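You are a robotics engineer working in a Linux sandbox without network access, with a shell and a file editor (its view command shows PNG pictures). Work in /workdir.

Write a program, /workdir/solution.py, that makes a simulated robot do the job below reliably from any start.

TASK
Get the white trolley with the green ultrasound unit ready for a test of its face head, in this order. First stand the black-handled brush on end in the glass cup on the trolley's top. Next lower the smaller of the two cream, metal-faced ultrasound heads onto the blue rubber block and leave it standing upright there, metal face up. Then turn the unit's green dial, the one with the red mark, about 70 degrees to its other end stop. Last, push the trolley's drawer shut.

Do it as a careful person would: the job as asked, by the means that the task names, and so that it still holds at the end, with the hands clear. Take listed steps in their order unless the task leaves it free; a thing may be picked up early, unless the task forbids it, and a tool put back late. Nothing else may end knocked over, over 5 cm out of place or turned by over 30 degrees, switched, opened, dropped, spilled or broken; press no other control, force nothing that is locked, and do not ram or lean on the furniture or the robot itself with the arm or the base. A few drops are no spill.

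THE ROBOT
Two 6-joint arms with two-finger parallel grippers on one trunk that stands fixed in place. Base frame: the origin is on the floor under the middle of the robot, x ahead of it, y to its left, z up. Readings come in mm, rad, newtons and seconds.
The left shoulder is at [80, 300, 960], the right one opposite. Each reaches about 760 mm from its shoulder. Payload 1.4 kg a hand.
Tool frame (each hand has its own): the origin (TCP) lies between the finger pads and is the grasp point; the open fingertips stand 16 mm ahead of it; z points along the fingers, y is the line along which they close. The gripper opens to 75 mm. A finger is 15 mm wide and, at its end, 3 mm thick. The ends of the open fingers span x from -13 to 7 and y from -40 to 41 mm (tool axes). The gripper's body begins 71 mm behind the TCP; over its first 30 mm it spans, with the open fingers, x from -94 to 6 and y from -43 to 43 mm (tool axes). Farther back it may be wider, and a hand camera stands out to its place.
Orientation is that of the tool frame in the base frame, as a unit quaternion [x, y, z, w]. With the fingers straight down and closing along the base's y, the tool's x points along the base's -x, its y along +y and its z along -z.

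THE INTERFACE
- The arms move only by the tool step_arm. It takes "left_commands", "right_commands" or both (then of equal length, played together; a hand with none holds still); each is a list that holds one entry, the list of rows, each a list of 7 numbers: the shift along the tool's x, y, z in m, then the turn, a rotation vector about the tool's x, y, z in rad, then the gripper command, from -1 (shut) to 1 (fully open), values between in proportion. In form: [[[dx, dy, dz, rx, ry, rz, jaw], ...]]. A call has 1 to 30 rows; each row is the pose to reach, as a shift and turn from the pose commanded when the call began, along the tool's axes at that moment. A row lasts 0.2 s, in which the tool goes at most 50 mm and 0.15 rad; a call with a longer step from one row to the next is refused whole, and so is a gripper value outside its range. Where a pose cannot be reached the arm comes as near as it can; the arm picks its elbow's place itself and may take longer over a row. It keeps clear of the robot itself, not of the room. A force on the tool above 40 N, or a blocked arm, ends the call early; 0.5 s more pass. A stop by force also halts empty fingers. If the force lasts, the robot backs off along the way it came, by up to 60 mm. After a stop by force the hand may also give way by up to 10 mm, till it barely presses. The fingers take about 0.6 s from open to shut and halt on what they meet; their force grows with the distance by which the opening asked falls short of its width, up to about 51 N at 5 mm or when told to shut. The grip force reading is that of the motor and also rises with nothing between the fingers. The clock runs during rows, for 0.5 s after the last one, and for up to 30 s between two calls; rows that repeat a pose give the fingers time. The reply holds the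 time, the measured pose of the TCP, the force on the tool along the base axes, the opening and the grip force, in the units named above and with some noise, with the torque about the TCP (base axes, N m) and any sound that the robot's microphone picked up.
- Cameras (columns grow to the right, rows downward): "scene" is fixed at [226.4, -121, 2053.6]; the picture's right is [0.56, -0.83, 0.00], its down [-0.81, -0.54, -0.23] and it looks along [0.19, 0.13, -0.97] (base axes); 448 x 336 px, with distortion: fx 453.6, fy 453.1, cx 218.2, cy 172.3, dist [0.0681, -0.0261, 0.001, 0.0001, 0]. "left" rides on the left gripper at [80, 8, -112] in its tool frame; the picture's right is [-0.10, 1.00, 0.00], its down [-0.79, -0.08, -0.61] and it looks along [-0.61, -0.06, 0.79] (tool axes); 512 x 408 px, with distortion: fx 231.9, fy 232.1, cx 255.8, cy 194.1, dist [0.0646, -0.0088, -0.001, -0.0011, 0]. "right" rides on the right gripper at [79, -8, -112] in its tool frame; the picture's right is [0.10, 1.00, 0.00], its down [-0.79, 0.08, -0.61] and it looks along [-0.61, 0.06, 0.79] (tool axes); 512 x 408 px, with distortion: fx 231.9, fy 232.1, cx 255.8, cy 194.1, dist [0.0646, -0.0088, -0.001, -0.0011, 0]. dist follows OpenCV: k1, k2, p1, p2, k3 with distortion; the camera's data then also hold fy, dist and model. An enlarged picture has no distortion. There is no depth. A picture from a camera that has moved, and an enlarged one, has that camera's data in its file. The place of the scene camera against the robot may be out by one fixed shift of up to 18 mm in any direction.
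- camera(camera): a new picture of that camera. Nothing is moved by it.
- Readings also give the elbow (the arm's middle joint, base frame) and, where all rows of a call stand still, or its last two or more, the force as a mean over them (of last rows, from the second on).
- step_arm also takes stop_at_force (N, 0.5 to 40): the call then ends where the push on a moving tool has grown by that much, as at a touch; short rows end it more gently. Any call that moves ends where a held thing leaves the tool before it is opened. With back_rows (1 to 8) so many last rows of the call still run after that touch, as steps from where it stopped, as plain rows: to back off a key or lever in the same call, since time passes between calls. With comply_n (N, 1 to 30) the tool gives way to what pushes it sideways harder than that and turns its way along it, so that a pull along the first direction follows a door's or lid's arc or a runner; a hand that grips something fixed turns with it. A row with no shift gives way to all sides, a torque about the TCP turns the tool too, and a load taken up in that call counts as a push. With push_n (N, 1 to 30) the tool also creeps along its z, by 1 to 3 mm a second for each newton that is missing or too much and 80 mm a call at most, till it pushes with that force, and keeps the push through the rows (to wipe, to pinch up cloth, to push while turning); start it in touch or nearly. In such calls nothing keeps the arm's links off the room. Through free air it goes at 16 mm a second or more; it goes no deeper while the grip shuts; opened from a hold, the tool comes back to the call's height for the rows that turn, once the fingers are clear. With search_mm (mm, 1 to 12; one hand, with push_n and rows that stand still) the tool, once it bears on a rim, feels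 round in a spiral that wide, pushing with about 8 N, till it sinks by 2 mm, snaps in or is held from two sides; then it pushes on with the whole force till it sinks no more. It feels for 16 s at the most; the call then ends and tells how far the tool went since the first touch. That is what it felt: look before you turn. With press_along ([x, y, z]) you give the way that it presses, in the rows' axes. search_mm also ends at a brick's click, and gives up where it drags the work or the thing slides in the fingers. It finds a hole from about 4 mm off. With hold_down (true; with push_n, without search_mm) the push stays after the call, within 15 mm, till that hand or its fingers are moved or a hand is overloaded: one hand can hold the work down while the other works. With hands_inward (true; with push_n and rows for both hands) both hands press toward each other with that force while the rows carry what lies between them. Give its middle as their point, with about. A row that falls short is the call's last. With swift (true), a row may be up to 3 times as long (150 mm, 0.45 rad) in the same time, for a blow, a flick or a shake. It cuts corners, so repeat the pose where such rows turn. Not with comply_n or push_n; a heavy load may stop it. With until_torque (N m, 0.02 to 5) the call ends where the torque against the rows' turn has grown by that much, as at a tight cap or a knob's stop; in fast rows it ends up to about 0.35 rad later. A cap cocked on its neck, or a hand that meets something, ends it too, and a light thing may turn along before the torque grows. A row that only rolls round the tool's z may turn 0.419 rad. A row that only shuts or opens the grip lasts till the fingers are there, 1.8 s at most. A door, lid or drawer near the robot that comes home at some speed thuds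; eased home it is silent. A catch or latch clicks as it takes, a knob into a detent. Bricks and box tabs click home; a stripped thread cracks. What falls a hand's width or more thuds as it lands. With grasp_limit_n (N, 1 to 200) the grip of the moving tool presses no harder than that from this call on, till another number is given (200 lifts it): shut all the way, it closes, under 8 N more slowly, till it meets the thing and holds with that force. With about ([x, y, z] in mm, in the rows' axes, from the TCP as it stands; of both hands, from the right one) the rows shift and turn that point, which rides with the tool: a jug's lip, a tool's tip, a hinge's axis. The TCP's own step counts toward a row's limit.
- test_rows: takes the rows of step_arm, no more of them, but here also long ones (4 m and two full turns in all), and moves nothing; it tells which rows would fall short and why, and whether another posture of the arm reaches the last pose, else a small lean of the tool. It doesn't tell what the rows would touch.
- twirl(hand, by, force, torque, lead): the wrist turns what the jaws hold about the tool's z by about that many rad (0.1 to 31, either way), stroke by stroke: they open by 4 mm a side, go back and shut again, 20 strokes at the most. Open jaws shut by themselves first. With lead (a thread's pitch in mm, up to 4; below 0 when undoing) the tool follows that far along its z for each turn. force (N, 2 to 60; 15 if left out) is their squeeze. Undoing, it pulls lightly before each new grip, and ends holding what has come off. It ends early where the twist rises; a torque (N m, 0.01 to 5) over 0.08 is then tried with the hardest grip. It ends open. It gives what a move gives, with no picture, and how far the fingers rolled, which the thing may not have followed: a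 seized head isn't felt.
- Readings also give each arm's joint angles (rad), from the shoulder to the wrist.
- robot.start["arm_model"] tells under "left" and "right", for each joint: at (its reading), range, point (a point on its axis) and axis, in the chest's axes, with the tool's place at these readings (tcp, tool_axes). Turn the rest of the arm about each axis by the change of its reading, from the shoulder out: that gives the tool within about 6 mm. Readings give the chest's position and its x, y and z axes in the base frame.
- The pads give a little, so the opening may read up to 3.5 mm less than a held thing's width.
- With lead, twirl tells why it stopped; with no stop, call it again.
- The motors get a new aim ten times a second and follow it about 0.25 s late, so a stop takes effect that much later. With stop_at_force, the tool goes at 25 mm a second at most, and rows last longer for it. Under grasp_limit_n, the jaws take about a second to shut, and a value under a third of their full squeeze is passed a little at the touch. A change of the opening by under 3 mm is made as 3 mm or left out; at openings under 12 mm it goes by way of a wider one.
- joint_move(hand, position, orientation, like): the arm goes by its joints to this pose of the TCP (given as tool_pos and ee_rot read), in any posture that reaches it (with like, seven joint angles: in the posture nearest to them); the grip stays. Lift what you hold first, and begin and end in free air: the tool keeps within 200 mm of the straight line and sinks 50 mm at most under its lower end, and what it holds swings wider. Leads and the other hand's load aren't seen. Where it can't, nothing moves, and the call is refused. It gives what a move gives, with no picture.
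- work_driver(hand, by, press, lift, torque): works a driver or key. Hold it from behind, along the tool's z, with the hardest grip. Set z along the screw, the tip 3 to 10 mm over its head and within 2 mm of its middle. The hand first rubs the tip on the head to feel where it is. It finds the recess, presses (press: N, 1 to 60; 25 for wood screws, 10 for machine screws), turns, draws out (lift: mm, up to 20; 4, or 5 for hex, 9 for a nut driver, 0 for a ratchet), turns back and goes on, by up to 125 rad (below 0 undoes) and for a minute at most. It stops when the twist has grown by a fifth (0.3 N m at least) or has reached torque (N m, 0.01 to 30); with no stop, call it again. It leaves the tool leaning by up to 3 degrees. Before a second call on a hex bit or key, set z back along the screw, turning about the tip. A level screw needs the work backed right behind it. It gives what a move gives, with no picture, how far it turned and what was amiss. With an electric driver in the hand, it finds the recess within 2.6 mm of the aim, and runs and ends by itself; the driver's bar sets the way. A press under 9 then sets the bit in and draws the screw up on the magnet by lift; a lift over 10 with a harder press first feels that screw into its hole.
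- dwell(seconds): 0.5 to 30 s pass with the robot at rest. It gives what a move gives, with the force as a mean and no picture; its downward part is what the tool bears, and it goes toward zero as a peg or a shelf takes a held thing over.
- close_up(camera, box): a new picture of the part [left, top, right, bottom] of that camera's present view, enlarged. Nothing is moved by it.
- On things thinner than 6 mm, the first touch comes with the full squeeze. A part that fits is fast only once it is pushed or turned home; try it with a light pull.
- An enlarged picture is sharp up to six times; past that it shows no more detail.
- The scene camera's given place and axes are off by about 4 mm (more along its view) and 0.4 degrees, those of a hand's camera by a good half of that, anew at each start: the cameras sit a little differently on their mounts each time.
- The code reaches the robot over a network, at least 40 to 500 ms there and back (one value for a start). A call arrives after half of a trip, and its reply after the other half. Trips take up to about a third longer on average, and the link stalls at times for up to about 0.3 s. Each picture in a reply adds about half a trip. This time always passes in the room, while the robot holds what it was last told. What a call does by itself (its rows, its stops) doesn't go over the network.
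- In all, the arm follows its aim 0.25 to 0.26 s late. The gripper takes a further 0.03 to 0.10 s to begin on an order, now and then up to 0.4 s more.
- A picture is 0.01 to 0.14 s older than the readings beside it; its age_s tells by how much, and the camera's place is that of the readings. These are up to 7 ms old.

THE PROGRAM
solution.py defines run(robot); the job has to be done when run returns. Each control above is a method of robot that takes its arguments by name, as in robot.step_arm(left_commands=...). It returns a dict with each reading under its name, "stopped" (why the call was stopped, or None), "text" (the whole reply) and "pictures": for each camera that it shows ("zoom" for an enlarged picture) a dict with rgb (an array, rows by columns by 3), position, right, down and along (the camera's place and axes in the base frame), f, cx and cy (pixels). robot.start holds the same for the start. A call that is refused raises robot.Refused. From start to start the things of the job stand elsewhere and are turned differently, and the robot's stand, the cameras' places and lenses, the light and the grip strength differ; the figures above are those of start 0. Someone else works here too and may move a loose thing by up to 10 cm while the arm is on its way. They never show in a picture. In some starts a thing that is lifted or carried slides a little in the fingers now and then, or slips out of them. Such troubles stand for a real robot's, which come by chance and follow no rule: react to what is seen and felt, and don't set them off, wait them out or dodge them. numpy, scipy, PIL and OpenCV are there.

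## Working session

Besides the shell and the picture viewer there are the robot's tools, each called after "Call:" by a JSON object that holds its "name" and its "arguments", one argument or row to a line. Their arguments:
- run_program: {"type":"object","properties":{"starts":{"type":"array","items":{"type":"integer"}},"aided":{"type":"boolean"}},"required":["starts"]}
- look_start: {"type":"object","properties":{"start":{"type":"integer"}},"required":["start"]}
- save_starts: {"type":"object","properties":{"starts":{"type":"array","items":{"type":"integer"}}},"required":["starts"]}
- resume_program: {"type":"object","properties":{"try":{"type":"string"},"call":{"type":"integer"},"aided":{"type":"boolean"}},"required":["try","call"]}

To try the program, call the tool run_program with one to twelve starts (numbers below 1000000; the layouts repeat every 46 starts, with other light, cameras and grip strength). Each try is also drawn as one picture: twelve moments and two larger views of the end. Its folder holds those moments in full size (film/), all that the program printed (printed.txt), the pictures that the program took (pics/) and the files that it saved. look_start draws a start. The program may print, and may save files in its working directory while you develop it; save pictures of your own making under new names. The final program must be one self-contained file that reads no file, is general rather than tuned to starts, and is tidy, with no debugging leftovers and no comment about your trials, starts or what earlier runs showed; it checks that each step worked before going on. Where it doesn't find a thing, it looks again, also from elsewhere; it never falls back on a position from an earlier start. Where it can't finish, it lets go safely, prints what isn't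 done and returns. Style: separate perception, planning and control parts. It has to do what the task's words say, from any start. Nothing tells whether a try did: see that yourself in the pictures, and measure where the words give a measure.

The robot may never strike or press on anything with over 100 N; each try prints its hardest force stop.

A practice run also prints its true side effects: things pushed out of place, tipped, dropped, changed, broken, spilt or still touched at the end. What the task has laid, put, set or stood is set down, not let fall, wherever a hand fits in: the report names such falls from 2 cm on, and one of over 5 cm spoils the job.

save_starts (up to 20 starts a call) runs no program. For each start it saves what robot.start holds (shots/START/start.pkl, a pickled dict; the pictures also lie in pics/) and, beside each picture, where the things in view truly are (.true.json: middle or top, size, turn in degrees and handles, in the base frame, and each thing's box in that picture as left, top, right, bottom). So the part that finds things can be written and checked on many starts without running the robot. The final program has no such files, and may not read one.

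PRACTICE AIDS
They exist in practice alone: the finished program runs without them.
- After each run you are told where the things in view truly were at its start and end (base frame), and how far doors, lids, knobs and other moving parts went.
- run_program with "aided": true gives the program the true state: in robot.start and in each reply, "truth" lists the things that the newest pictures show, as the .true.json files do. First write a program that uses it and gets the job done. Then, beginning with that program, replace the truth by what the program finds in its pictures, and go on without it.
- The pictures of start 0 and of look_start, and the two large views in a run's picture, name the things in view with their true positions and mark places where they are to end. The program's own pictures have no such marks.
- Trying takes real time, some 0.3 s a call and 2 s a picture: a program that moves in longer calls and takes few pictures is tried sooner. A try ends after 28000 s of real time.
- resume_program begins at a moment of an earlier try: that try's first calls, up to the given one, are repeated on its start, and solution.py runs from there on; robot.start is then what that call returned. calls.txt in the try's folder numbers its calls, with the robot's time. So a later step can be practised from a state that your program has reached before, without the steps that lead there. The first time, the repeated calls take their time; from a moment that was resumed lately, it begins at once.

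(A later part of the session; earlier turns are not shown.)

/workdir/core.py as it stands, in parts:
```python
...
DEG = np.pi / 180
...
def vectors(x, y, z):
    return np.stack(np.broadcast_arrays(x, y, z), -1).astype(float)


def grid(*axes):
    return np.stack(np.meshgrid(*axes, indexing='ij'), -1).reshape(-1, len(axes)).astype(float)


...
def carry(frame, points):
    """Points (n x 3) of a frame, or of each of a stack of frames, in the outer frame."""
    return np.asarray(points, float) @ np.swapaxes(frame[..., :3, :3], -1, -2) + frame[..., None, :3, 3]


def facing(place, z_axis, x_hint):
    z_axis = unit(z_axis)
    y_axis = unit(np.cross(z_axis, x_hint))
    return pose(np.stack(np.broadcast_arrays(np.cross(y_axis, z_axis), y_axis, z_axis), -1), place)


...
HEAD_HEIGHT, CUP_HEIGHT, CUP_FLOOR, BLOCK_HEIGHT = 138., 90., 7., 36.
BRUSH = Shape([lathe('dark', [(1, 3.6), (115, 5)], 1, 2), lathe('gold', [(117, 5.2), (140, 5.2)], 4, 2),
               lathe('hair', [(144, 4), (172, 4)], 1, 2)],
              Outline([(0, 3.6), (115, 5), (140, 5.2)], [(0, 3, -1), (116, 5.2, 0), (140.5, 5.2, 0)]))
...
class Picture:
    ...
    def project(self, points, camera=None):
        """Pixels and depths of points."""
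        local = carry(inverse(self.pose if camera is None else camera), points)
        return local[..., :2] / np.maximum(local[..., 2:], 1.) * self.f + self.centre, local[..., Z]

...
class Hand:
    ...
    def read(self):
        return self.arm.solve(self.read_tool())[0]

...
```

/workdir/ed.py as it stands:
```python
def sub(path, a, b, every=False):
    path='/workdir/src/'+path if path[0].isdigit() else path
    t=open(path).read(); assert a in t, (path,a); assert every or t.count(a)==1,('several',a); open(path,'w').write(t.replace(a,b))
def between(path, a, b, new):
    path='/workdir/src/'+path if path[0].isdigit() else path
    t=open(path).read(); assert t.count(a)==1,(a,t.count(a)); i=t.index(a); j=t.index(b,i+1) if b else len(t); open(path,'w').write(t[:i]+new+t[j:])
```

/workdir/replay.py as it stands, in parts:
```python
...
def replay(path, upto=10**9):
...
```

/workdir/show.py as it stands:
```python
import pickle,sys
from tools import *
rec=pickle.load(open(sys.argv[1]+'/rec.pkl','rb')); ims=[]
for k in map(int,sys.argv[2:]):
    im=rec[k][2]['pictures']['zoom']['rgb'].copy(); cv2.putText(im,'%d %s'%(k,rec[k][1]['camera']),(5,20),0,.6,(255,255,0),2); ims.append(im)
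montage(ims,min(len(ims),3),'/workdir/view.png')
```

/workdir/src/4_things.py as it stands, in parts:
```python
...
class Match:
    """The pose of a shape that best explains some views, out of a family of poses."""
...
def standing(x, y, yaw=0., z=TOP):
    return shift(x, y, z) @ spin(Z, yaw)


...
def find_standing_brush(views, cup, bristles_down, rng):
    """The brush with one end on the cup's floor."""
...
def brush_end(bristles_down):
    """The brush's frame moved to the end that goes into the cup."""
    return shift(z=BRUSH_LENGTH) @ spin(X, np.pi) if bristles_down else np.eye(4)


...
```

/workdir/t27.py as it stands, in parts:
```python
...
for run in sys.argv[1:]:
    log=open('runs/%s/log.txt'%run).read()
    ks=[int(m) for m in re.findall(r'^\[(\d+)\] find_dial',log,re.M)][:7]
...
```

```bash
cd /workdir && grep "find_standing\|TRUE mask\|PRINT\|find_lying" runs/020_start61/log.txt | sed -e 's/  */ /g' | cut -c1-150 | head -50; echo; grep "find_standing\|TRUE mask\|PRINT" runs/020_start19/log.txt runs/020_start65/log.txt | sed -e 's/  */ /g' | cut -c14-170
```

```text
[0] TRUE mask brush ((7, 12, 770), -2, 0)
[21] find_lying_brush Match(v[47.15, 10.89, 6.25] z770 s[99 99 99 75] f[97 82 91 81] e7402) 4.0s
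[31] find_lying_brush Match(v[47.11, 10.1, 6.26] z770 s[99 99 99 79] f[98 82 80 81] e1024) 
[35] find_lying_brush Match(v[46.92, 11.45, 6.26] z770 s[99 99 99 62] f[98 78 96 80] e2916) 
[37] find_lying_brush Match(v[47.92, 10.42, 6.25] z770 s[99 99 99 56] f[98 81 95 80] e2909) 
[40] TRUE mask brush ((7, 12, 770), -1, 0)
[41] TRUE mask brush ((7, 10, 772), -1, 25)
[42] TRUE mask brush ((-10, -3, 833), -1, 24)
[43] TRUE mask brush ((-271, -25, 1028), 9, 13)
[44] TRUE mask brush ((-285, 65, 1004), 77, 76)
[45] TRUE mask brush ((-205, 219, 974), -126, 89)
[48] TRUE mask brush ((-211, 216, 863), -148, 87)
[49] TRUE mask brush ((-201, 229, 848), -141, 87)
[52] find_standing_brush Match(v[-24.78, -11.02, 0.55, 0.29] z917 s[96 99 99 66] f[83 41 43 71] e2981) 
[56] find_standing_brush Match(v[13.64, 17.96, -0.04, -0.05] z949 s[99 99 99 65] f[49 4 75 72] e1562) 
[62] find_standing_brush Match(v[-20.47, -11.23, 0.41, 0.3] z927 s[99 99 99 79] f[59 28 37 67] e3541) 2.4s
[67] find_standing_brush Match(v[-12.62, -8.94, 0.48, 0.31] z922 s[92 99 96 69] f[65 32 55 71] e2446) 
[72] find_standing_brush Match(v[-19.04, -10.77, 0.4, 0.3] z928 s[99 99 99 80] f[55 22 18 68] e3408) 2.5s
[77] find_standing_brush Match(v[27.1, 49.4, -0.12, -0.34] z938 s[99 99 99 65] f[74 0 99 73] e1704) 
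[83] find_standing_brush Match(v[-19.74, -11.68, 0.41, 0.31] z927 s[99 99 99 80] f[57 24 53 68] e3583) 2.2s
[83] PRINT Setback: the brush is not standing in the cup
[86] find_standing_brush Match(v[-20.66, -11.63, 0.41, 0.31] z927 s[99 99 99 80] f[58 21 54 68] e3597) 2.6s
[90] find_standing_brush Match(v[-4.76, 10.49, 0.19, 0.02] z946 s[99 99 99 68] f[73 46 5 74] e2176) 
[95] find_standing_brush Match(v[-20.23, -11.04, 0.4, 0.3] z928 s[99 99 99 79] f[55 22 42 67] e3401) 2.4s
[100] find_standing_brush Match(v[-21.26, -14.26, 0.47, 0.4] z918 s[99 99 99 79] f[83 37 8 71] e2593) 
[106] find_standing_brush Match(v[-20.65, -11.81, 0.39, 0.3] z928 s[99 99 99 79] f[62 22 20 69] e3659) 2.3s
[110] find_standing_brush Match(v[-21.85, -13.09, 0.45, 0.35] z922 s[99 33 99 63] f[37 0 21 67] e1640) 
[115] find_standing_brush Match(v[-19.66, -11.05, 0.4, 0.31] z928 s[99 99 99 80] f[59 21 17 68] e3484) 2.4s
[118] find_lying_brush Match(v[-169.81, 398.21, 4.28] z770 s[99 99 99 43] f[92 9 1 86] e1042) 2.2s
[122] find_lying_brush Match(v[151.15, 132.44, 0.71] z770 s[54 0 0 15] f[54 0 0 65] e392) 2.4s
[127] find_lying_brush Match(v[276.07, 109.29, 1.58] z770 s[96 99 99 45] f[60 0 0 62] e930) 
[132] find_lying_brush Match(v[-66.42, -470.39, 0.1] z655 s[99 99 99 78] f[45 0 1 60] e633) 2.2s
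[137] find_lying_brush Match(v[-281.29, 323.58, 1.59] z770 s[99 99 81 57] f[89 0 10 59] e936) 
[142] find_lying_brush Match(v[170.76, -1156.79, 0.46] z655 s[99 99 91 80] f[ 2 32 0 83] e1070) 
[147] find_lying_brush Match(v[277.65, 107.01, 1.58] z770 s[87 99 99 48] f[70 0 0 56] e832) 
[152] find_lying_brush Match(v[222.98, -1031.67, 0.72] z655 s[99 99 99 78] f[30 93 0 73] e589) 2.3s
[157] find_lying_brush Match(v[-34.31, -246.73, 5.95] z655 s[99 99 99 74] f[25 47 46 41] e163) 
[162] find_lying_brush Match(v[388.44, -1342.97, 0.86] z655 s[99 99 99 75] f[26 54 38 74] e368) 2.3s
[167] find_lying_brush Match(v[-266.17, 342.82, 1.55] z770 s[99 3 0 49] f[63 0 0 62] e799) 
[172] find_lying_brush Match(v[-215.22, 351.05, 4.06] z770 s[99 99 99 59] f[83 0 22 70] e528) 
[185] find_lying_brush Match(v[-43.06, -245.3, 5.89] z655 s[99 99 99 73] f[50 49 6 58] e428) 
[190] find_lying_brush Match(v[41.9, -777.88, 1.1] z655 s[99 99 99 67] f[ 1 32 95 68] e587) 
[195] find_lying_brush Match(v[-288.78, -334.7, 2.95] z655 s[99 99 99 79] f[11 11 9 49] e310) 
[200] find_lying_brush Match(v[171.44, -1160.35, 0.53] z655 s[99 99 99 80] f[ 9 39 0 82] e394) 2.7s
[205] find_lying_brush Match(v[-274.99, 291.63, 1.52] z770 s[99 99 99 69] f[94 0 5 60] e1063) 
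[210] find_lying_brush Match(v[173.21, -1165.42, 0.48] z655 s[99 99 99 80] f[ 1 52 0 83] e1401) 
[215] find_lying_brush Match(v[151.24, 107.92, 0.45] z770 s[77 2 0 20] f[48 0 0 61] e235) 
[220] find_lying_brush Match(v[42.65, -780.28, 1.09] z655 s[99 99 99 67] f[ 0 21 93 67] e1) 2.3s
[225] find_lying_brush Match(v[-46.79, -244.37, -0.15] z655 s[99 99 99 76] f[68 43 52 66] e878) 
[228] find_lying_brush Match(v[53.03, -751.87, 3.33] z655 s[99 27 0 61] f[51 0 0 75] e641) 

t19/log.txt:[0] TRUE mask brush ((47, 11, 770), 0, 0)
t19/log.txt:[40] TRUE mask brush ((48, 14, 772), 0, 30)
t19/log.txt:[41] TRUE mask brush ((48, 16, 773), 1, 58)
t19/log.txt:[42] TRUE mask brush ((25, -7, 827), 0, 59)
t19/log.txt:[43] TRUE mask brush ((-267, -33, 914), -73, 83)
t19/log.txt:[44] TRUE mask brush ((-265, 213, 967), -32, 79)
t19/log.txt:[47] TRUE mask brush ((-255, 209, 858), -34, 79)
t19/log.txt:[48] TRUE mask brush ((-258, 211, 853), -35, 74)
t19/log.txt:[51] find_standing_brush Match(v[15.62, -36.51, -0.47, 0.87] z875 s[99 99 99 78] f[92 38 27 69] e3504) 
t19/log.txt:[54] find_standing_brush Match(v[8.94, 10.75, -0.4, 0.51] z915 s[99 99 99 80] f[93 17 17 74] e3307) 
t19/log.txt:[60] find_standing_brush Match(v[4.19, -8.64, -0.28, 0.18] z940 s[99 99 99 78] f[75 0 26 64] e2510) 2.3s
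t19/log.txt:[64] find_standing_brush Match(v[-2.18, -13.15, -0.56, 0.64] z893 s[99 99 99 80] f[25 0 23 68] e1328) 
t19/log.txt:[70] find_standing_brush Match(v[8.2, -5.44, -0.28, 0.16] z940 s[99 99 99 79] f[74 0 59 66] e2960) 2.3s
t19/log.txt:[74] find_standing_brush Match(v[23.46, 24.88, -0.37, -0.05] z937 s[99 99 99 66] f[76 1 78 70] e2284) 
t19/log.txt:[81] find_standing_brush Match(v[15.16, -0.63, -0.28, 0.17] z940 s[99 99 99 77] f[78 0 24 69] e3180) 2.4s
t19/log.txt:[81] PRINT Setback: the brush is not standing in the cup
t19/log.txt:[84] find_standing_brush Match(v[15.46, -1.56, -0.28, 0.18] z939 s[99 99 99 78] f[37 0 59 68] e2566) 2.4s
t19/log.txt:[89] find_standing_brush Match(v[5.87, -1.81, -0.27, 0.13] z941 s[99 99 99 68] f[93 55 11 77] e2802) 
t19/log.txt:[163] PRINT The job is done.
t19/log.txt:[166] PRINT calls 166 pics 78 649s
t65/log.txt:[0] TRUE mask brush ((47, 11, 770), 0, 0)
t65/log.txt:[37] TRUE mask brush ((48, 10, 772), 0, 30)
t65/log.txt:[38] TRUE mask brush ((24, -4, 822), 0, 30)
t65/log.txt:[39] TRUE mask brush ((-204, -6, 938), -58, 73)
t65/log.txt:[40] TRUE mask brush ((-259, 212, 974), -30, 84)
t65/log.txt:[43] TRUE mask brush ((-250, 205, 866), -34, 83)
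t65/log.txt:[44] TRUE mask brush ((-253, 212, 848), -45, 64)
t65/log.txt:[47] find_standing_brush Match(v[16.91, -27.22, -0.42, 0.49] z915 s[99 99 99 79] f[93 74 21 74] e4004) 
t65/log.txt:[121] PRINT The job is done.
t65/log.txt:[124] PRINT calls 124 pics 52 523s
```

```bash
cd /workdir && grep "pic" runs/020_start61/log.txt | awk -F'[][]' '$2>=50 && $2<=67' | cut -c1-80; python show.py runs/020_start61 51 52 55 59 61 66
```

```text
[51]    pic 22 left [0, 0, 512, 408]
[52]    pic 23 scene [165, 106, 279, 191]
[54]    pic 24 left [0, 0, 512, 408]
[55]    pic 25 left [111, 3, 399, 233]
[56]    pic 26 scene [165, 106, 279, 191]
[59]    pic 27 left [0, 0, 512, 408]
[60]    pic 28 right [0, 0, 512, 408]
[61]    pic 29 right [108, 0, 404, 235]
[62]    pic 30 scene [165, 106, 279, 191]
[66]    pic 31 left [0, 0, 512, 408]
[67]    pic 32 scene [165, 106, 279, 191]
```

View /workdir/view.png

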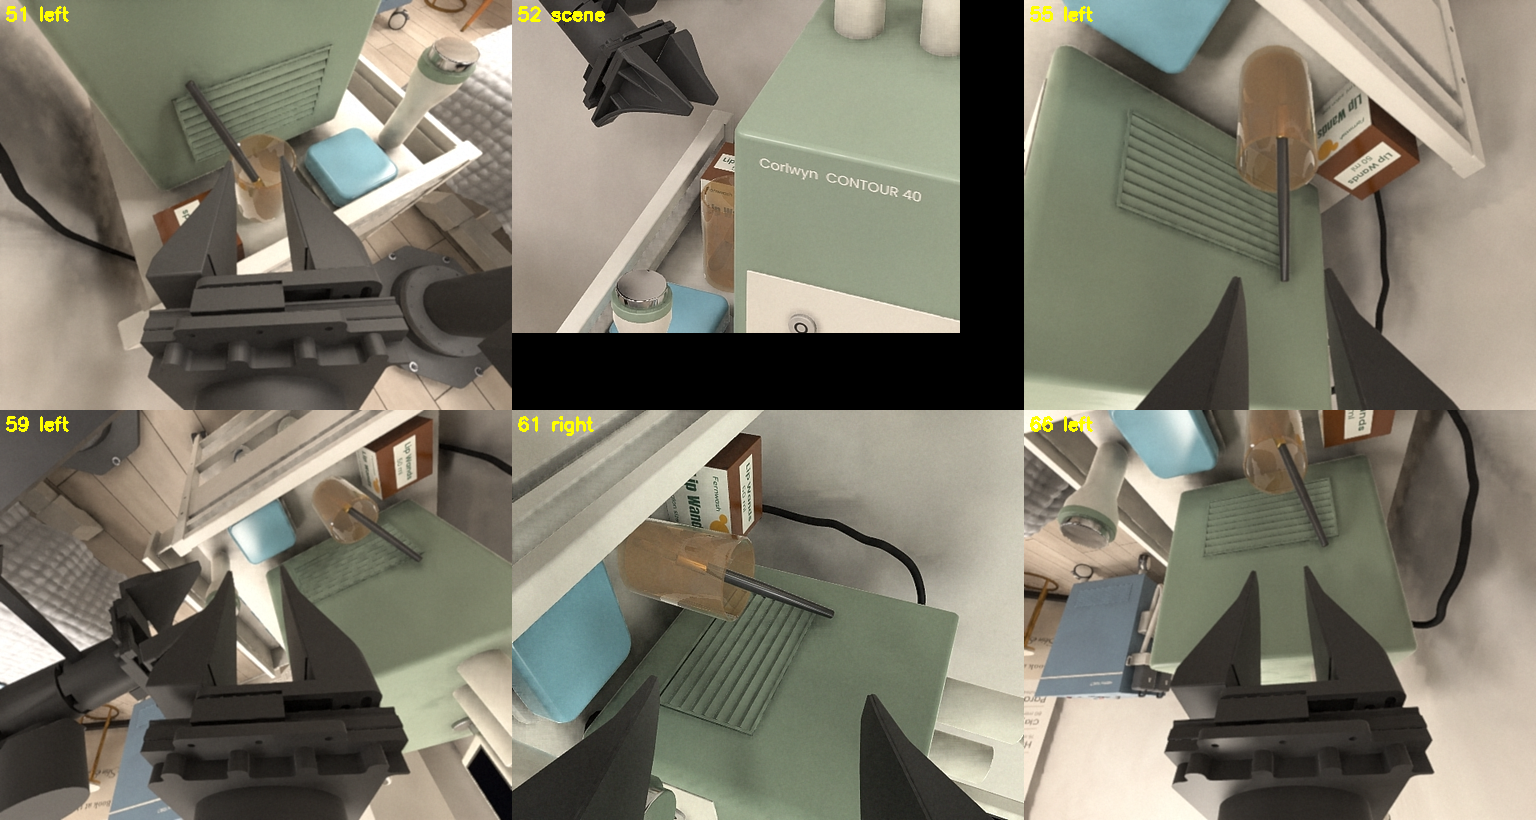

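```bash
cd /workdir && cat > e4.py <<'EOF'
from ed import *
between('4_things.py',"def find_standing_brush(","def brush_end(",'''def find_standing_brush(views, cup, bristles_down, rng):
    """The brush from a point of the cup's floor up through a point of its mouth."""
    def inside(x, y, z, radius):
        pull = radius / np.maximum(np.hypot(x, y), radius)
        return vectors(x * pull, y * pull, z)

    def place(x, y, mouth_x, mouth_y):
        foot, mouth = inside(x, y, CUP_FLOOR + 2, 27), inside(mouth_x, mouth_y, CUP_HEIGHT, 31)
        return cup @ facing(foot, mouth - foot, (1, 0, 0)) @ brush_end(bristles_down)

    x, y, around = grid(*[np.arange(-24, 25, 8)] * 2, np.arange(0, 360, 10) * DEG).T
    candidates = np.c_[x, y, 26 * np.cos(around), 26 * np.sin(around)][np.hypot(x, y) < 28]
    return Match(views, BRUSH, place, candidates, (5, 5, 3, 3), rng)


''')
EOF
python e4.py && python build.py && cat > t31.py <<'EOF'
import sys,re,pickle
from replay import *
np.set_printoptions(precision=0,suppress=True,linewidth=220)
rng=np.random.default_rng(0)
for run in sys.argv[1:]:
    log=open('runs/%s/log.txt'%run).read()
    pos=[int(m) for m in re.findall(r'^\[(\d+)\] find_standing',log,re.M)][:5]
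    neg=[int(m) for m in re.findall(r'^\[(\d+)\] find_cup',log,re.M) if int(m)<pos[0]][:1]
    bd=bool(int(re.findall(r'pinch_brush bd(\d)',log)[-1]))
    tb=[(int(a),np.array(eval(b))) for a,b in re.findall(r'^\[(\d+)\] +TRUE mask brush \((\(.*?\))',log,re.M)]
    cups=[(int(a),eval(b)) for a,b in re.findall(r'^\[(\d+)\] find_cup Match\(v(\[.*?\])',log,re.M)]
    cup=standing(*[c for a,c in cups if a<=pos[0]][-1]); cur={}; prevk=0
    for k,name,v,eyes in replay('runs/'+run,max(pos)):
        if k>prevk+1: cur={}
        prevk=k; cur[name]=v
        px,d=v.picture.project(carry(cup,[(0,0,120)]))
        vis=d[0]>30 and (np.abs(px[0]-v.picture.size/2)<v.picture.size*.45).all()
        if k in pos:
            m=find_standing_brush(list(cur.values()),cup,bd,rng); t=[b for a,b in tb if a<=k][-1]
            print(run[4:],k,'bd%d'%bd,'POS s%s f%s e%.0f'%(m.shown*100,m.fit*100,m.score),'err',carry(m.pose,[(0,0,87)])[0]-t,flush=True)
        elif k<=neg[0] and vis:
            m=find_standing_brush([v],cup,bool(k%2),rng)
            if m.shown[0]>.2: print(run[4:],k,'bd%d'%(k%2),'     neg s%s f%s e%.0f'%(m.shown*100,m.fit*100,m.score),flush=True)
EOF
(timeout 560 python t31.py 020_start61 020_start65 018_start52 018_start56 018_start60 > o1.txt 2>&1 &) ; timeout 560 python t31.py 020_start19 019_start24 018_start54 018_start64 018_start66 > o2.txt 2>&1; sleep 15; cat o1.txt o2.txt | sed -e 's/\.//g' -e 's/  */ /g'
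```

```text
2042 lines; longest 120
start61 4 bd0 neg s[100 100 100 72] f[25 0 0 66] e70
start61 9 bd1 neg s[100 100 100 39] f[ 8 8 60 58] e286
start61 17 bd1 neg s[100 100 100 80] f[39 13 45 67] e748
start61 21 bd1 neg s[ 68 100 100 55] f[49 3 21 72] e565
start61 52 bd1 POS s[ 98 100 100 66] f[83 41 42 71] e2970 err [ 7 -0 -2]
start61 56 bd1 POS s[100 100 100 65] f[50 5 75 72] e1595 err [-2 -1 14]
start61 62 bd1 POS s[100 100 100 79] f[59 29 37 68] e3606 err [1 1 3]
start61 67 bd1 POS s[100 100 100 77] f[62 30 60 68] e2461 err [ 4 1 -1]
start61 72 bd1 POS s[100 100 100 80] f[56 23 20 68] e3474 err [2 2 4]
start65 4 bd0 neg s[89 1 0 42] f[ 7 0 0 49] e14
start65 9 bd1 neg s[ 67 100 100 42] f[20 9 35 63] e349
start65 11 bd1 neg s[ 62 100 75 48] f[62 0 28 64] e459
start65 18 bd0 neg s[100 100 100 81] f[17 0 0 64] e392
start65 20 bd0 neg s[100 56 0 65] f[ 2 0 0 38] e-219
start65 47 bd1 POS s[100 100 100 80] f[94 75 23 74] e4086 err [-1 6 -2]
start52 4 bd0 neg s[100 100 100 55] f[22 33 7 60] e135
start52 9 bd1 neg s[ 77 100 100 39] f[15 0 67 66] e389
start52 11 bd1 neg s[100 100 100 49] f[ 4 0 32 57] e320
start52 19 bd1 neg s[100 100 100 58] f[22 0 13 60] e376
start52 86 bd0 POS s[100 100 100 73] f[34 83 90 66] e3250 err [-1 6 2]
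start56 4 bd0 neg s[100 100 100 33] f[ 3 41 82 57] e82
start56 9 bd1 neg s[100 100 100 48] f[29 0 78 59] e496
start56 11 bd1 neg s[58 0 94 32] f[ 3 0 88 47] e158
start56 16 bd0 neg s[85 0 0 25] f[28 0 0 75] e199
start56 18 bd0 neg s[100 100 100 58] f[57 0 0 73] e607
start56 72 bd0 POS s[100 100 100 68] f[42 72 89 69] e3651 err [ 5 11 3]
start60 4 bd0 neg s[100 100 100 48] f[ 7 44 13 65] e88
start60 9 bd1 neg s[100 100 100 55] f[24 0 66 64] e663
start60 11 bd1 neg s[100 100 100 42] f[ 0 0 71 48] e83
start60 19 bd1 neg s[100 100 100 77] f[33 1 73 62] e676
start60 55 bd0 POS s[100 100 100 54] f[83 89 85 77] e2153 err [ 0 -0 2]
start19 4 bd0 neg s[100 100 100 75] f[17 0 0 58] e36
start19 9 bd1 neg s[100 100 100 52] f[27 0 1 55] e300
start19 11 bd1 neg s[ 46 100 100 26] f[ 3 1 16 65] e207
start19 18 bd0 neg s[100 100 100 81] f[20 0 0 64] e418
start19 20 bd0 neg s[100 100 100 80] f[ 6 0 0 41] e-245
start19 51 bd1 POS s[100 100 100 65] f[92 50 43 72] e3298 err [ 5 9 -2]
start19 54 bd1 POS s[100 100 100 79] f[93 17 11 74] e3226 err [ 5 17 0]
start19 60 bd1 POS s[100 100 100 78] f[76 0 27 65] e2528 err [-2 -0 4]
start19 64 bd1 POS s[100 100 100 75] f[60 0 34 69] e1270 err [8 3 3]
start19 70 bd1 POS s[100 100 100 80] f[74 0 60 66] e3004 err [2 1 4]
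start24 4 bd0 neg s[100 100 100 70] f[28 0 0 67] e120
start24 9 bd1 neg s[ 92 100 100 50] f[40 0 8 60] e416
start24 11 bd1 neg s[100 100 100 45] f[ 2 0 14 59] e321
start24 16 bd0 neg s[100 100 100 58] f[ 6 0 0 56] e69
start24 18 bd0 neg s[100 100 100 80] f[24 0 0 59] e409
start24 20 bd0 neg s[100 100 100 67] f[16 0 0 37] e-425
start24 46 bd1 POS s[100 100 100 68] f[97 78 10 78] e4295 err [-0 2 3]
start24 48 bd1 POS s[100 100 100 68] f[96 80 9 78] e4306 err [-0 3 3]
start54 4 bd0 neg s[100 100 100 63] f[36 0 0 61] e136
start54 9 bd1 neg s[100 100 100 51] f[42 0 5 64] e645
start54 11 bd1 neg s[ 94 100 100 47] f[16 0 61 56] e284
start54 16 bd0 neg s[24 0 0 6] f[68 0 0 48] e54
start54 18 bd0 neg s[100 100 100 54] f[35 0 0 63] e363
start54 20 bd0 neg s[27 0 0 11] f[67 0 0 59] e154
start54 53 bd0 POS s[ 78 100 100 59] f[42 88 93 72] e3137 err [1 6 3]
start64 11 bd1 neg s[100 100 100 41] f[ 2 0 89 53] e250
start64 16 bd0 neg s[27 0 0 20] f[ 3 0 0 71] e172
start64 18 bd0 neg s[100 100 30 72] f[49 0 0 65] e517
start64 73 bd0 POS s[100 100 100 64] f[46 82 94 71] e3928 err [-0 -1 2]
start66 4 bd0 neg s[100 100 100 55] f[36 0 0 71] e188
start66 9 bd1 neg s[100 100 100 57] f[31 0 72 54] e382
start66 11 bd1 neg s[100 100 37 53] f[ 5 0 23 57] e255
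start66 13 bd1 neg s[32 0 0 22] f[56 0 0 64] e395
start66 18 bd0 neg s[100 100 100 70] f[33 0 0 60] e409
start66 55 bd0 POS s[100 100 100 60] f[76 74 96 66] e1672 err [ 1 -0 -2]
```

```bash
cd /workdir && wc -l src/* && cat src/7_job.py
```

```text
   111 src/1_geometry.py
   208 src/2_models.py
   258 src/3_views.py
   239 src/4_things.py
   414 src/5_planning.py
   272 src/6_control.py
   540 src/7_job.py
  2042 total
# ======================================================================================================================
# The job
# ======================================================================================================================

STRIP = np.array([[-230, 200, 850], [-230, 100, 805], [-190, 10, 890], [-190, 10, 790]])
LEDGE = np.array([[-120, 20, 770], [0, 20, 770], [120, 20, 770], [230, 20, 770]])
Looks = namedtuple('Looks', 'finders shown fit middle')
LOOKS = {'head': Looks([find_head, find_fallen_head], (.3, .3, .45), (.78, .45, .53), 90),
         'block': Looks([find_block], .55, .75, 30),
         'cup': Looks([find_cup], (.75, .4, .7), (.72, 0, .58), 60),
         'brush': Looks([find_lying_brush], (.25, .5, 0, .2), (.6, .35, 0, .5), 100)}
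HELD = {'brush': (BRUSH, (.3, 0, 0, .2), (.6, 0, 0, .5)), 'head': (HEAD, (.3, .2, .45), (.6, .4, .58))}


class Job:
    def __init__(self, robot):
        self.rng, readings = np.random.default_rng(0), dict(robot.start)
        self.hands = {side: Hand(robot, side, readings) for side in ('left', 'right')}
        self.eyes = Eyes(robot, self.hands, self.screens, self.rng)
        self.things, self.handled, self.drawer = {}, set(), None
        self.posts = {side: [] for side in self.hands}
        self.delivered, self.bristles_down, self.dial_way = set(), False, None

    # ---- moving about

    def other(self, hand):
        return self.hands['left' if hand.side == 'right' else 'right']

    def planner(self, hand, opening=None, other_at_rest=False):
        room, other = obstacles(self.things, self.drawer or 0), self.other(hand)
        if self.drawer is None:
            room['unseen'] = [[-280, 280, KNOB[Y] - DRAWER_TRAVEL, 0, 0, TOP - 20, 0]]
        if self.is_lost('head'):
            room['lost'] = [[-280, 280, -15, 260, TOP, TOP + HEAD_HEIGHT, 0]]
        planner = Planner(hand.arm, self.eyes.calibration, room,
                          (other.arm, other.arm.rest if other_at_rest else other.joints()),
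                          hand.width() if opening is None else opening)
        return planner.holding(*hand.hold[:2]) if hand.hold else planner

    def planners(self, opening):
        return [self.planner(hand, opening, True) for hand in self.hands.values()]

    def margin(self, hand):
        return (55, 35, 25)[min(self.eyes.aligned[hand.side], 2)]

    def travel(self, hand, goal, pace=0.85):
        hand.restate_aim()
        planner = self.planner(hand)
        for extra in (15, 0, -12) if hand.hold else (5, -3, -12):
            route = planner.route(hand.joints(), goal, self.margin(hand) + extra, self.rng)
            if route is not None:
                return hand.travel(route, pace)
        raise Setback(f'there is no way for the {hand.side} arm')

    def rest(self, hand):
        """Takes an empty hand out of the other's way."""
        if not hand.hold and np.abs(hand.joints() - hand.arm.rest).max() > 8 * DEG:
            self.travel(hand, hand.arm.rest)

    def take_post(self, hand, targets, but=None, **wishes):
        """Brings a hand to where its camera sees the targets."""
        self.rest(self.other(hand))
        plan = plan_view(self.planner(hand), hand.joints(), np.array(targets, float), np.r_[SOLIDS, self.screens(but)],
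                         self.margin(hand) + 5, self.posts[hand.side][-4:], self.rng, **wishes)
        if plan:
            self.posts[hand.side].append(plan.joints[0])
            self.travel(hand, plan.joints[0])
        return plan is not None

    def start_on(self, hand, plan, opening):
        """Brings a hand to the first pose of a plan."""
        self.rest(self.other(hand))
        hand.grip(opening)
        self.travel(hand, plan.joints[0])

    # ---- looking

    def middle(self, name):
        return carry(self.things[name], [(0, 0, LOOKS[name].middle)])[0]

    def screens(self, but=None):
        """Boxes round the known things, as they block the view."""
        sizes = {'head': (20, HEAD_HEIGHT), 'block': (42, BLOCK_HEIGHT), 'cup': (26, CUP_HEIGHT)}
        frames = self.things | {h.hold.name: h.tool() @ h.hold.pose for h in self.hands.values() if h.hold}
        boxes = [post(*frame[:3, 3], frame[Z, 3] + sizes[name][1], 0, sizes[name][0])[:6]
                 for name, frame in frames.items() if name != but and name in sizes and not lies(frame)]
        return np.reshape(boxes + list(drawer_walls(self.drawer) if self.drawer and but != 'drawer' else []), (-1, 6))

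    def spot(self, name, views, lost=False, lenience=0.):
        """Notes where a thing is, if these views show it. A glimpse only confirms the cup's or the block's place."""
        looks, known = LOOKS[name], self.things.get(name)
        finders = looks.finders if lost else [looks.finders[-1 if known is not None and lies(known) else 0]]
        views = [view.behind(self.screens(name)) for view in views]
        if not views:
            return False
        match = max((finder(views, self.rng) for finder in finders), key=lambda found: found.score)
        if match.sure(np.subtract(looks.shown, 0 if name in HELD else lenience), looks.fit):
            self.things[name] = match.pose
            return True
        return (name not in HELD and known is not None and length((match.pose - known)[:3, 3]) < 16
                and match.shown[0] > .25 and match.fit[0] > .55)

    def locate(self, name):
        """Finds a thing afresh: where it was, else all over the trolley, from other places too if need be."""
        areas = [LEDGE, STRIP] if name == 'brush' else [STRIP, LEDGE]
        if name in self.handled:
            areas.insert(1, grid((-170, 0, 170), [-15 - self.drawer / 2], [TRAY]))
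        near = [[self.middle(name)]] * 3 if name in self.things else []
        free = [hand for hand in self.hands.values() if not hand.hold]
        for attempt, targets in enumerate(near + [area for area in areas for _ in free] * 2):
            lost = attempt >= len(near)
            if attempt:
                self.take_post(free[attempt % len(free)], targets, name)
            views = self.eyes.views(np.mean(targets, 0), 400 if lost else 170)
            if self.spot(name, views, lost and name in self.handled, min(0.1 * attempt, 0.4)):
                return self.things[name]
        if name not in self.handled:
            raise Trouble(f'the {name} was not found')
        self.widen_drawer(f'the {name} was not found')
        return self.locate(name)

    def glances(self, what, targets, span, hand, **wishes):
        """Yields views of the targets: from where the cameras are, then from one other place after another."""
        for attempt in range(7):
            if attempt:
                self.take_post(hand if attempt % 2 else self.other(hand), targets, what, distance=(170, 350), **wishes)
            yield [view.behind(self.screens(what)) for view in self.eyes.views(np.mean(targets, 0), span)]

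    def inspect(self, what, finder, targets, span, shown, fit, hand):
        """Matches a shape near the targets; None if no view shows it."""
        for attempt, views in enumerate(self.glances(what, targets, span, hand)):
            match = finder(views, self.rng) if views else None
            if match and match.sure(shown, np.multiply(fit, 1 if attempt < 5 else 0.9)):
                return match
        return None

    def read_dial(self, hand):
        for views in self.glances('dial', [DIAL], 40, hand, along=FRONT):
            angle = find_mark(views)
            if angle is not None:
                return angle
        raise Trouble("the dial's mark was not seen")

    def read_drawer(self, hand):
        out = 160 if self.drawer is None else self.drawer
        match = self.inspect('drawer', find_drawer, [KNOB - (0, out * part, 0) for part in (0.5, 1)], 100 + out / 2,
                             (.6, .3), (.7, .7), hand)
        if not match:
            raise Trouble("the drawer's knob was not seen")
        self.drawer = max(match.values[0], 0)
        return match.values[0]

    def find_trolley(self):
        for withdraw in (Hand.rise, Hand.swing_out):
            for hand in self.hands.values():
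                withdraw(hand)
            if self.eyes.find_trolley() or self.eyes.find_trolley():
                return
        raise Trouble('the trolley was not found')

    def survey(self):
        """Lets each arm learn its errors from several views of the trolley, and finds the things."""
        views = []
        for hand in self.hands.values():
            for targets in [np.r_[STRIP[2:], LEDGE], STRIP, LEDGE] * 2:
                if self.eyes.aligned[hand.side] < 3 and self.take_post(hand, targets, distance=(220, 520)):
                    views += self.eyes.views(targets.mean(0), 1000, [hand.side])
                    self.spot('head', views)
        for name in LOOKS:
            if not self.spot(name, views):
                self.locate(name)
        self.read_drawer(self.hands['right'])

    # ---- holding

    def holder(self, name):
        return next((hand for hand in self.hands.values() if hand.hold and hand.hold.name == name), None)

    def is_lost(self, name):
        return name not in self.things and not self.holder(name)

    def close_in(self, hand, name, pick, opening, gap):
        """Comes up to a thing in two stages, looking at it anew from each; returns the path to where it now is."""
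        planned, tools = self.things[name], pick.tools
        body = carry(planned, BALLS[name][:, :3])
        self.start_on(hand, pick, opening)
        self.handled.add(name)
        self.delivered.discard(name)
        for stage in range(2):
            if stage:
                hand.line(pose(place=gap * unit(tools[0, :3, 3] - tools[-1, :3, 3])) @ tools[-1], 0.35, 3)
            if not self.spot(name, self.eyes.views(self.middle(name), 170, [hand.side])):
                raise Setback(f'the {name} is not where it was')
            change = self.things[name] @ inverse(planned)
            if length(carry(change, body) - body).max() > 12:
                raise Setback(f'the {name} has been moved')
            tools = change @ pick.tools
        return tools

    def grasp(self, hand, name, tools, opening):
        hand.grip(0, 35)
        hand.hold = Hold(name, inverse(tools[-1]) @ self.things.pop(name), tools, opening)
        self.check_hold(hand)

    def lift(self, hand):
        """Takes a thing that lay on its side out from under any edge, and up the way that the hand came."""
        name, held, tools, _ = hand.hold
        hand.line(shift(y=-overhang(name, tools[-1] @ held)) @ [shift(z=6) @ tools[-1], tools[0]], 0.3)
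        self.check_hold(hand)

    def check_hold(self, hand):
        if not hand.has_hold():
            raise Setback(f'the {hand.hold.name} is not in the fingers')

    def review_hold(self, hand, views):
        """Notes how the held thing now lies in the fingers, if the views show it."""
        self.check_hold(hand)
        shape, shown, fit = HELD[hand.hold.name]
        views = [view.behind(self.screens(hand.hold.name)) for view in views]
        match = find_held(views, shape, hand.tool(), hand.hold.pose, self.rng) if views else None
        if match and match.sure(shown, fit):
            hand.hold = hand.hold._replace(pose=inverse(hand.tool()) @ match.pose)
            return True
        return False

    def release(self, hand):
        """Opens the fingers and draws them back."""
        name, held, _, opening = hand.hold
        self.things[name], hand.hold = hand.tool() @ held, None
        hand.grip(opening)
        hand.retreat(60 if name == 'brush' else 75)

    def put_down(self, hand, tools):
        """Sets the held thing down along a path like the one for picking it up."""
        self.rest(self.other(hand))
        self.travel(hand, self.planner(hand).joints(tools[0])[0], 0.5)
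        hand.line(shift(z=12) @ tools[-1], 0.3, 3)
        hand.line(shift(z=-4) @ tools[-1], 0.15)
        self.release(hand)

    # ---- the brush

    def pinch_brush(self, hand, pick):
        """The fingertips feel for the board twice, wide and then nearly shut, so that they close below the middle."""
        tools = self.close_in(hand, 'brush', pick, BRUSH_OPENING, 18)
        hand.line(shift(z=-2) @ tools[-1], 0.15)
        hand.grip(15)
        hand.line(shift(z=-2) @ tools[-1], 0.15, force=-3 * UP)
        self.grasp(hand, 'brush', tools, BRUSH_OPENING)
        self.lift(hand)

    def drag_brush(self):
        """Draws the brush away from the unit under shut fingertips."""
        for looked in (False, True):
            plan, hand = self.choose('brush', [plan_brush_drag(p, self.things['brush']) for p in self.planners(0)])
            self.start_on(hand, plan, 0)
            if not looked:
                self.locate('brush')
        hand.line(plan.tools[1], 0.25, 2)
        hand.line(shift(z=-8) @ plan.tools[2], 0.12)
        hand.line(shift(y=-6, z=-6) @ plan.tools[3], 0.12, force=FRONT - 3 * UP)
        self.things['brush'] = plan.tools[3] @ inverse(plan.tools[2]) @ self.things['brush']
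        hand.line(plan.tools[4], 0.3)

    def take_brush(self):
        """Picks up the brush for the cup; if that goes badly from where it lies, it is first brought elsewhere."""
        for attempt in range(6):
            brush = self.locate('brush')
            scene = self.planners(BRUSH_OPENING), brush, self.things['cup']
            upright, upended, shifted = plan_brush(*scene, False), None, None
            if not upright or upright.cost > 6:
                upended, shifted = plan_brush(*scene, True), attempt < 4 and plan_brush_shift(*scene)
            move = cheapest([upright, upended, shifted])
            if not move and in_drawer(brush):
                self.widen_drawer('the brush is out of reach')
            elif not move or move.pick.cost > 12 and self.middle('brush')[Y] > 35 and attempt < 3:
                self.drag_brush()
            else:
                hand, self.bristles_down = self.hands[move.side], move is upended
                self.pinch_brush(hand, move.pick)
                if move is not shifted:
                    return hand
                self.put_down(hand, move.place.tools)
        raise Trouble('the brush could not be brought within reach')

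    def stand_brush(self):
        if self.is_lost('brush') and 'brush' in self.delivered and self.brush_stands(self.hands['left']):
            return
        hand = self.holder('brush') or self.take_brush()
        for _ in range(5):
            place = plan_brush_place(self.planner(hand, BRUSH_OPENING, True), self.things['cup'], hand.hold.pose,
                                     self.bristles_down, hand.joints())
            if not place:
                self.put_down(hand, hand.hold.way_back)
                raise Setback('the brush, as it was held, could not go into the cup')
            end = hand.hold.pose @ brush_end(self.bristles_down)
            off = length((hand.tool() @ end - place.tools[0] @ end)[:3, 3])
            if off < 12 and np.abs(hand.joints() - place.joints[0]).max() < 0.4:
                break
            self.rest(self.other(hand))
            self.travel(hand, place.joints[0], 0.5)
            views = self.eyes.views(self.middle('cup') + 70 * UP, 190)
            self.review_hold(hand, views)
            if not self.spot('cup', views):
                self.locate('cup')
        else:
            raise Setback('the brush could not be brought over the cup')
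        self.rest(self.other(hand))
        self.delivered.add('brush')
        hand.line(place.tools[[0, -2]], 0.25, 3)
        self.check_hold(hand)
        self.release(hand)
        if not self.brush_stands(hand):
            self.things.pop('brush')
            raise Setback('the brush is not standing in the cup')

    def brush_stands(self, hand):
        def finder(views, rng):
            return find_standing_brush(views, self.things['cup'], self.bristles_down, rng)

        targets = [self.middle('cup') + 60 * UP]
        match = self.inspect('cup', finder, targets, 150, (.2, .5, 0, .2), (.25, .5, 0, .58), hand)
        if match and length(match.values[:2]) < 48:
            self.things['brush'] = match.pose
            return True
        return False

    # ---- the head

    def take_head(self):
        head = self.locate('head')
        opening = NECK_OPENING if lies(head) else HEAD_OPENING
        move = plan_head(self.planners(opening), head, self.things['block'])
        if not move and in_drawer(head):
            self.widen_drawer('the head is out of reach')
            return self.take_head()
        if not move:
            raise Setback('the head is out of reach')
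        hand = self.hands[move.side]
        tools = self.close_in(hand, 'head', move.pick, opening, 42)
        hand.line(tools[-1], 0.25, 2.5)
        self.grasp(hand, 'head', tools, opening)
        if lies(head):
            self.lift(hand)
            self.travel(hand, move.place.joints[0], 0.4)
        return hand

    def head_path(self, hand):
        _, held, _, opening = hand.hold
        place = plan_head_carry(self.planner(hand, opening), hand.tool() @ held, self.things['block'], held)
        if not place:
            self.put_down(hand, hand.hold.way_back)
            raise Setback('the head, as it was held, could not go onto the block')
        return place.tools

    def review_head(self, hand):
        """Looks at the block and, best from the side, at the held head; returns how far it is off and leans."""
        middle = self.middle('block') + 90 * UP
        beside = self.eyes.views(middle, 130, [self.other(hand).side])
        views = beside + self.eyes.views(middle, 170, [hand.side])
        if not self.review_hold(hand, beside):
            self.review_hold(hand, views)
        if not self.spot('block', views):
            self.locate('block')
        head = hand.tool() @ hand.hold.pose
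        return length((head - self.things['block'])[:2, 3]), np.arccos(min(head[Z, Z], 1))

    def set_head(self):
        if self.is_lost('head') and 'head' in self.delivered and self.head_stands(self.hands['left']):
            return
        hand = self.holder('head') or self.take_head()
        hand.line(self.head_path(hand)[1], 0.25)
        self.review_hold(hand, self.eyes.views(carry(hand.tool() @ hand.hold.pose, [70 * UP])[0], 170, [hand.side]))
        for first in (True, False, False, False, False, False):
            tools = self.head_path(hand)
            hand.line(tools[1], 0.25, 4)
            self.delivered.add('head')
            hand.line(tools[2:4] if first else tools[3], 0.3, 2.5)
            if first:
                self.take_post(self.other(hand), self.middle('block') + np.outer((0, 70, 150), UP), 'head',
                               along=hand.tool()[:3, Y])
            off, lean = self.review_head(hand)
            if off < 10 and lean < 2.5 * DEG:
                down = shift(z=TOP + BLOCK_HEIGHT - (hand.tool() @ hand.hold.pose)[Z, 3]) @ hand.tool()
                hand.line(shift(z=-6) @ down, 0.12)
                off, lean = self.review_head(hand)
                if off < 18 and lean < 3.5 * DEG:
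                    break
        else:
            raise Setback('the head could not be brought upright over the block')
        self.release(hand)
        if not self.head_stands(hand):
            self.things.pop('head')
            raise Setback('the head is not standing on the block')

    def head_stands(self, hand):
        def finder(views, rng):
            return find_head(views, rng, TOP + BLOCK_HEIGHT)

        match = self.inspect('head', finder, [self.middle('block') + 100 * UP], 150, *LOOKS['head'][1:3], hand)
        if match:
            self.things['head'] = match.pose
        return match is not None and length((match.pose - self.things['block'])[:2, 3]) < 32

    # ---- the dial and the drawer

    def choose(self, what, plans):
        """The cheapest of the two arms' plans, and that arm."""
        options = [(plan, hand) for plan, hand in zip(plans, self.hands.values()) if plan]
        if not options:
            raise Trouble(f'the {what} is out of reach')
        return min(options, key=lambda option: option[0].cost)

    def twist_dial(self, hand, plan):
        hand.line(plan.tools[1] @ shift(z=-22), 0.3, 3)
        self.eyes.views(DIAL, 1000, [hand.side])
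        hand.line(plan.tools[1], 0.15, 2.5)
        if not WIDTHS['dial'][0] < hand.grip(0, 25) < WIDTHS['dial'][1]:
            raise Setback('the dial is not in the fingers')
        hand.line(plan.tools[2:-1], 0.5)
        hand.grip(DIAL_OPENING)
        hand.line(plan.tools[-1], 0.25)

    def rub_dial(self, hand, plan, force):
        """Rolls the dial under the edge of a finger that bears down on it with that force."""
        hand.line(plan.tools[1], 0.15, 2)
        hand.line(plan.tools[2], 0.1)
        hand.line(hand.tool(), 0.25, force=-force * UP)
        hand.line(plan.tools[3], 0.1, force=force * (unit(plan.tools[3, :3, 3] - plan.tools[2, :3, 3]) / 2 - UP))
        hand.line(plan.tools[4:], 0.2)

    def turn_dial(self):
        """The mark sweeps evenly about upright. It is stroked across until the dial clicks or goes no further."""
        angle, stalls, force = self.read_dial(self.hands['right']), 0, 6
        way = self.dial_way = self.dial_way or -np.sign(angle)
        for _ in range(9):
            planners = self.planners(DIAL_OPENING)
            stroke = np.clip(DIAL_SWEEP / 2 - way * angle, 0, DIAL_SWEEP - 6 * DEG) + 20 * DEG
            twists = [plan_dial(planner, way * stroke) for planner in planners]
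            plan, hand = self.choose('dial', twists if any(twists) else [plan_dial_rub(p, way) for p in planners])
            self.start_on(hand, plan, DIAL_OPENING)
            clicks = hand.clicks
            if any(twists):
                self.twist_dial(hand, plan)
            else:
                self.rub_dial(hand, plan, force)
            before, angle = angle, self.read_dial(hand)
            stalls = stalls + 1 if way * (angle - before) < 6 * DEG else 0
            force = min(force + 3 * stalls, 15)
            if way * angle > DIAL_SWEEP / 2 - 12 * DEG and (hand.clicks > clicks or stalls > 1):
                return
        raise Trouble('the dial does not go to its other stop')

    def widen_drawer(self, trouble):
        """Pulls the drawer further out, to get at what has fallen into it; if it is out already, that is trouble."""
        more = min(WIDE_OPEN - self.drawer, 55)
        if more < 20:
            raise Trouble(trouble)
        plan, hand = self.choose('drawer', [plan_drawer_pull(p, self.drawer, more) for p in self.planners(0)])
        self.start_on(hand, plan, 0)
        hand.line(plan.tools[2], 0.25, 3)
        for extra in (4, 20, 40):
            hand.line(shift(y=-extra) @ plan.tools[3], 0.2)
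            if hand.tool()[Y, 3] < plan.tools[3][Y, 3] + 10:
                break
        hand.line(shift(y=hand.tool()[Y, 3] + 20 - plan.tools[4][Y, 3]) @ plan.tools[4:], 0.25)
        before, self.drawer = self.drawer, self.drawer + more
        moved = shift(y=before - self.read_drawer(hand))
        self.things.update({name: moved @ frame for name, frame in self.things.items() if in_drawer(frame)})
        if self.drawer < before + 10:
            raise Setback('the drawer did not come out')

    def shut_drawer(self):
        out = self.read_drawer(self.hands['right'])
        self.drawer = 0.
        planners, self.drawer = self.planners(0), out
        plan, hand = self.choose('drawer', [plan_drawer(planner, out) for planner in planners])
        self.start_on(hand, plan, 0)
        clicks = hand.clicks
        for beyond in (6, 16, 28, 42, 58):
            hand.line(shift(y=beyond) @ plan.tools[-1], 0.25)
            if hand.clicks > clicks or hand.force() > 30:
                break
        hand.line(shift(y=-50) @ plan.tools[-1], 0.3)
        self.drawer = 0.
        if self.read_drawer(hand) > (8 if hand.clicks > clicks else 4.5):
            raise Setback('the drawer is not shut')

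    # ---- after a setback, and at the end

    def back_off(self):
        """Opens fingers that hold nothing of use, and draws them back."""
        for hand in self.hands.values():
            if hand.opening < BRUSH_OPENING and not hand.has_hold():
                hand.hold = None
                hand.grip(min(hand.width() + BRUSH_OPENING, OPEN))
                hand.retreat(50)

    def clear_hands(self):
        for hand in self.hands.values():
            if hand.hold:
                self.put_down(hand, hand.hold.way_back)
        for hand in self.hands.values():
            self.rest(hand)

    def persist(self, step):
        """Carries out a step, trying again after setbacks; if one comes twice running, from the very start."""
        setbacks = []
        for attempt in range(10):
            try:
                if attempt:
                    self.back_off()
                if attempt > 1 and setbacks[-1] == setbacks[-2]:
                    self.clear_hands()
                return step()
            except Setback as setback:
                setbacks.append(str(setback))
                print(f'Setback: {setback}')
        raise Trouble('no attempt worked')


def run(robot):
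    job = Job(robot)
    steps = [('stand the brush in the cup', job.stand_brush), ('set the face head on the block', job.set_head),
             ('turn the dial', job.turn_dial), ('shut the drawer', job.shut_drawer)]
    try:
        job.find_trolley()
        job.persist(job.survey)
        while steps:
            job.persist(steps[0][1])
            steps.pop(0)
        print('The job is done.')
    except (Trouble, Setback) as trouble:
        print(f'Stopped: {trouble}. Not done:', '; '.join(name for name, _ in steps))
    try:
        if job.eyes.calibration:
            job.back_off()
            job.persist(job.clear_hands)
    except (Trouble, Setback) as trouble:
        print(f'The hands could not be cleared: {trouble}')
```

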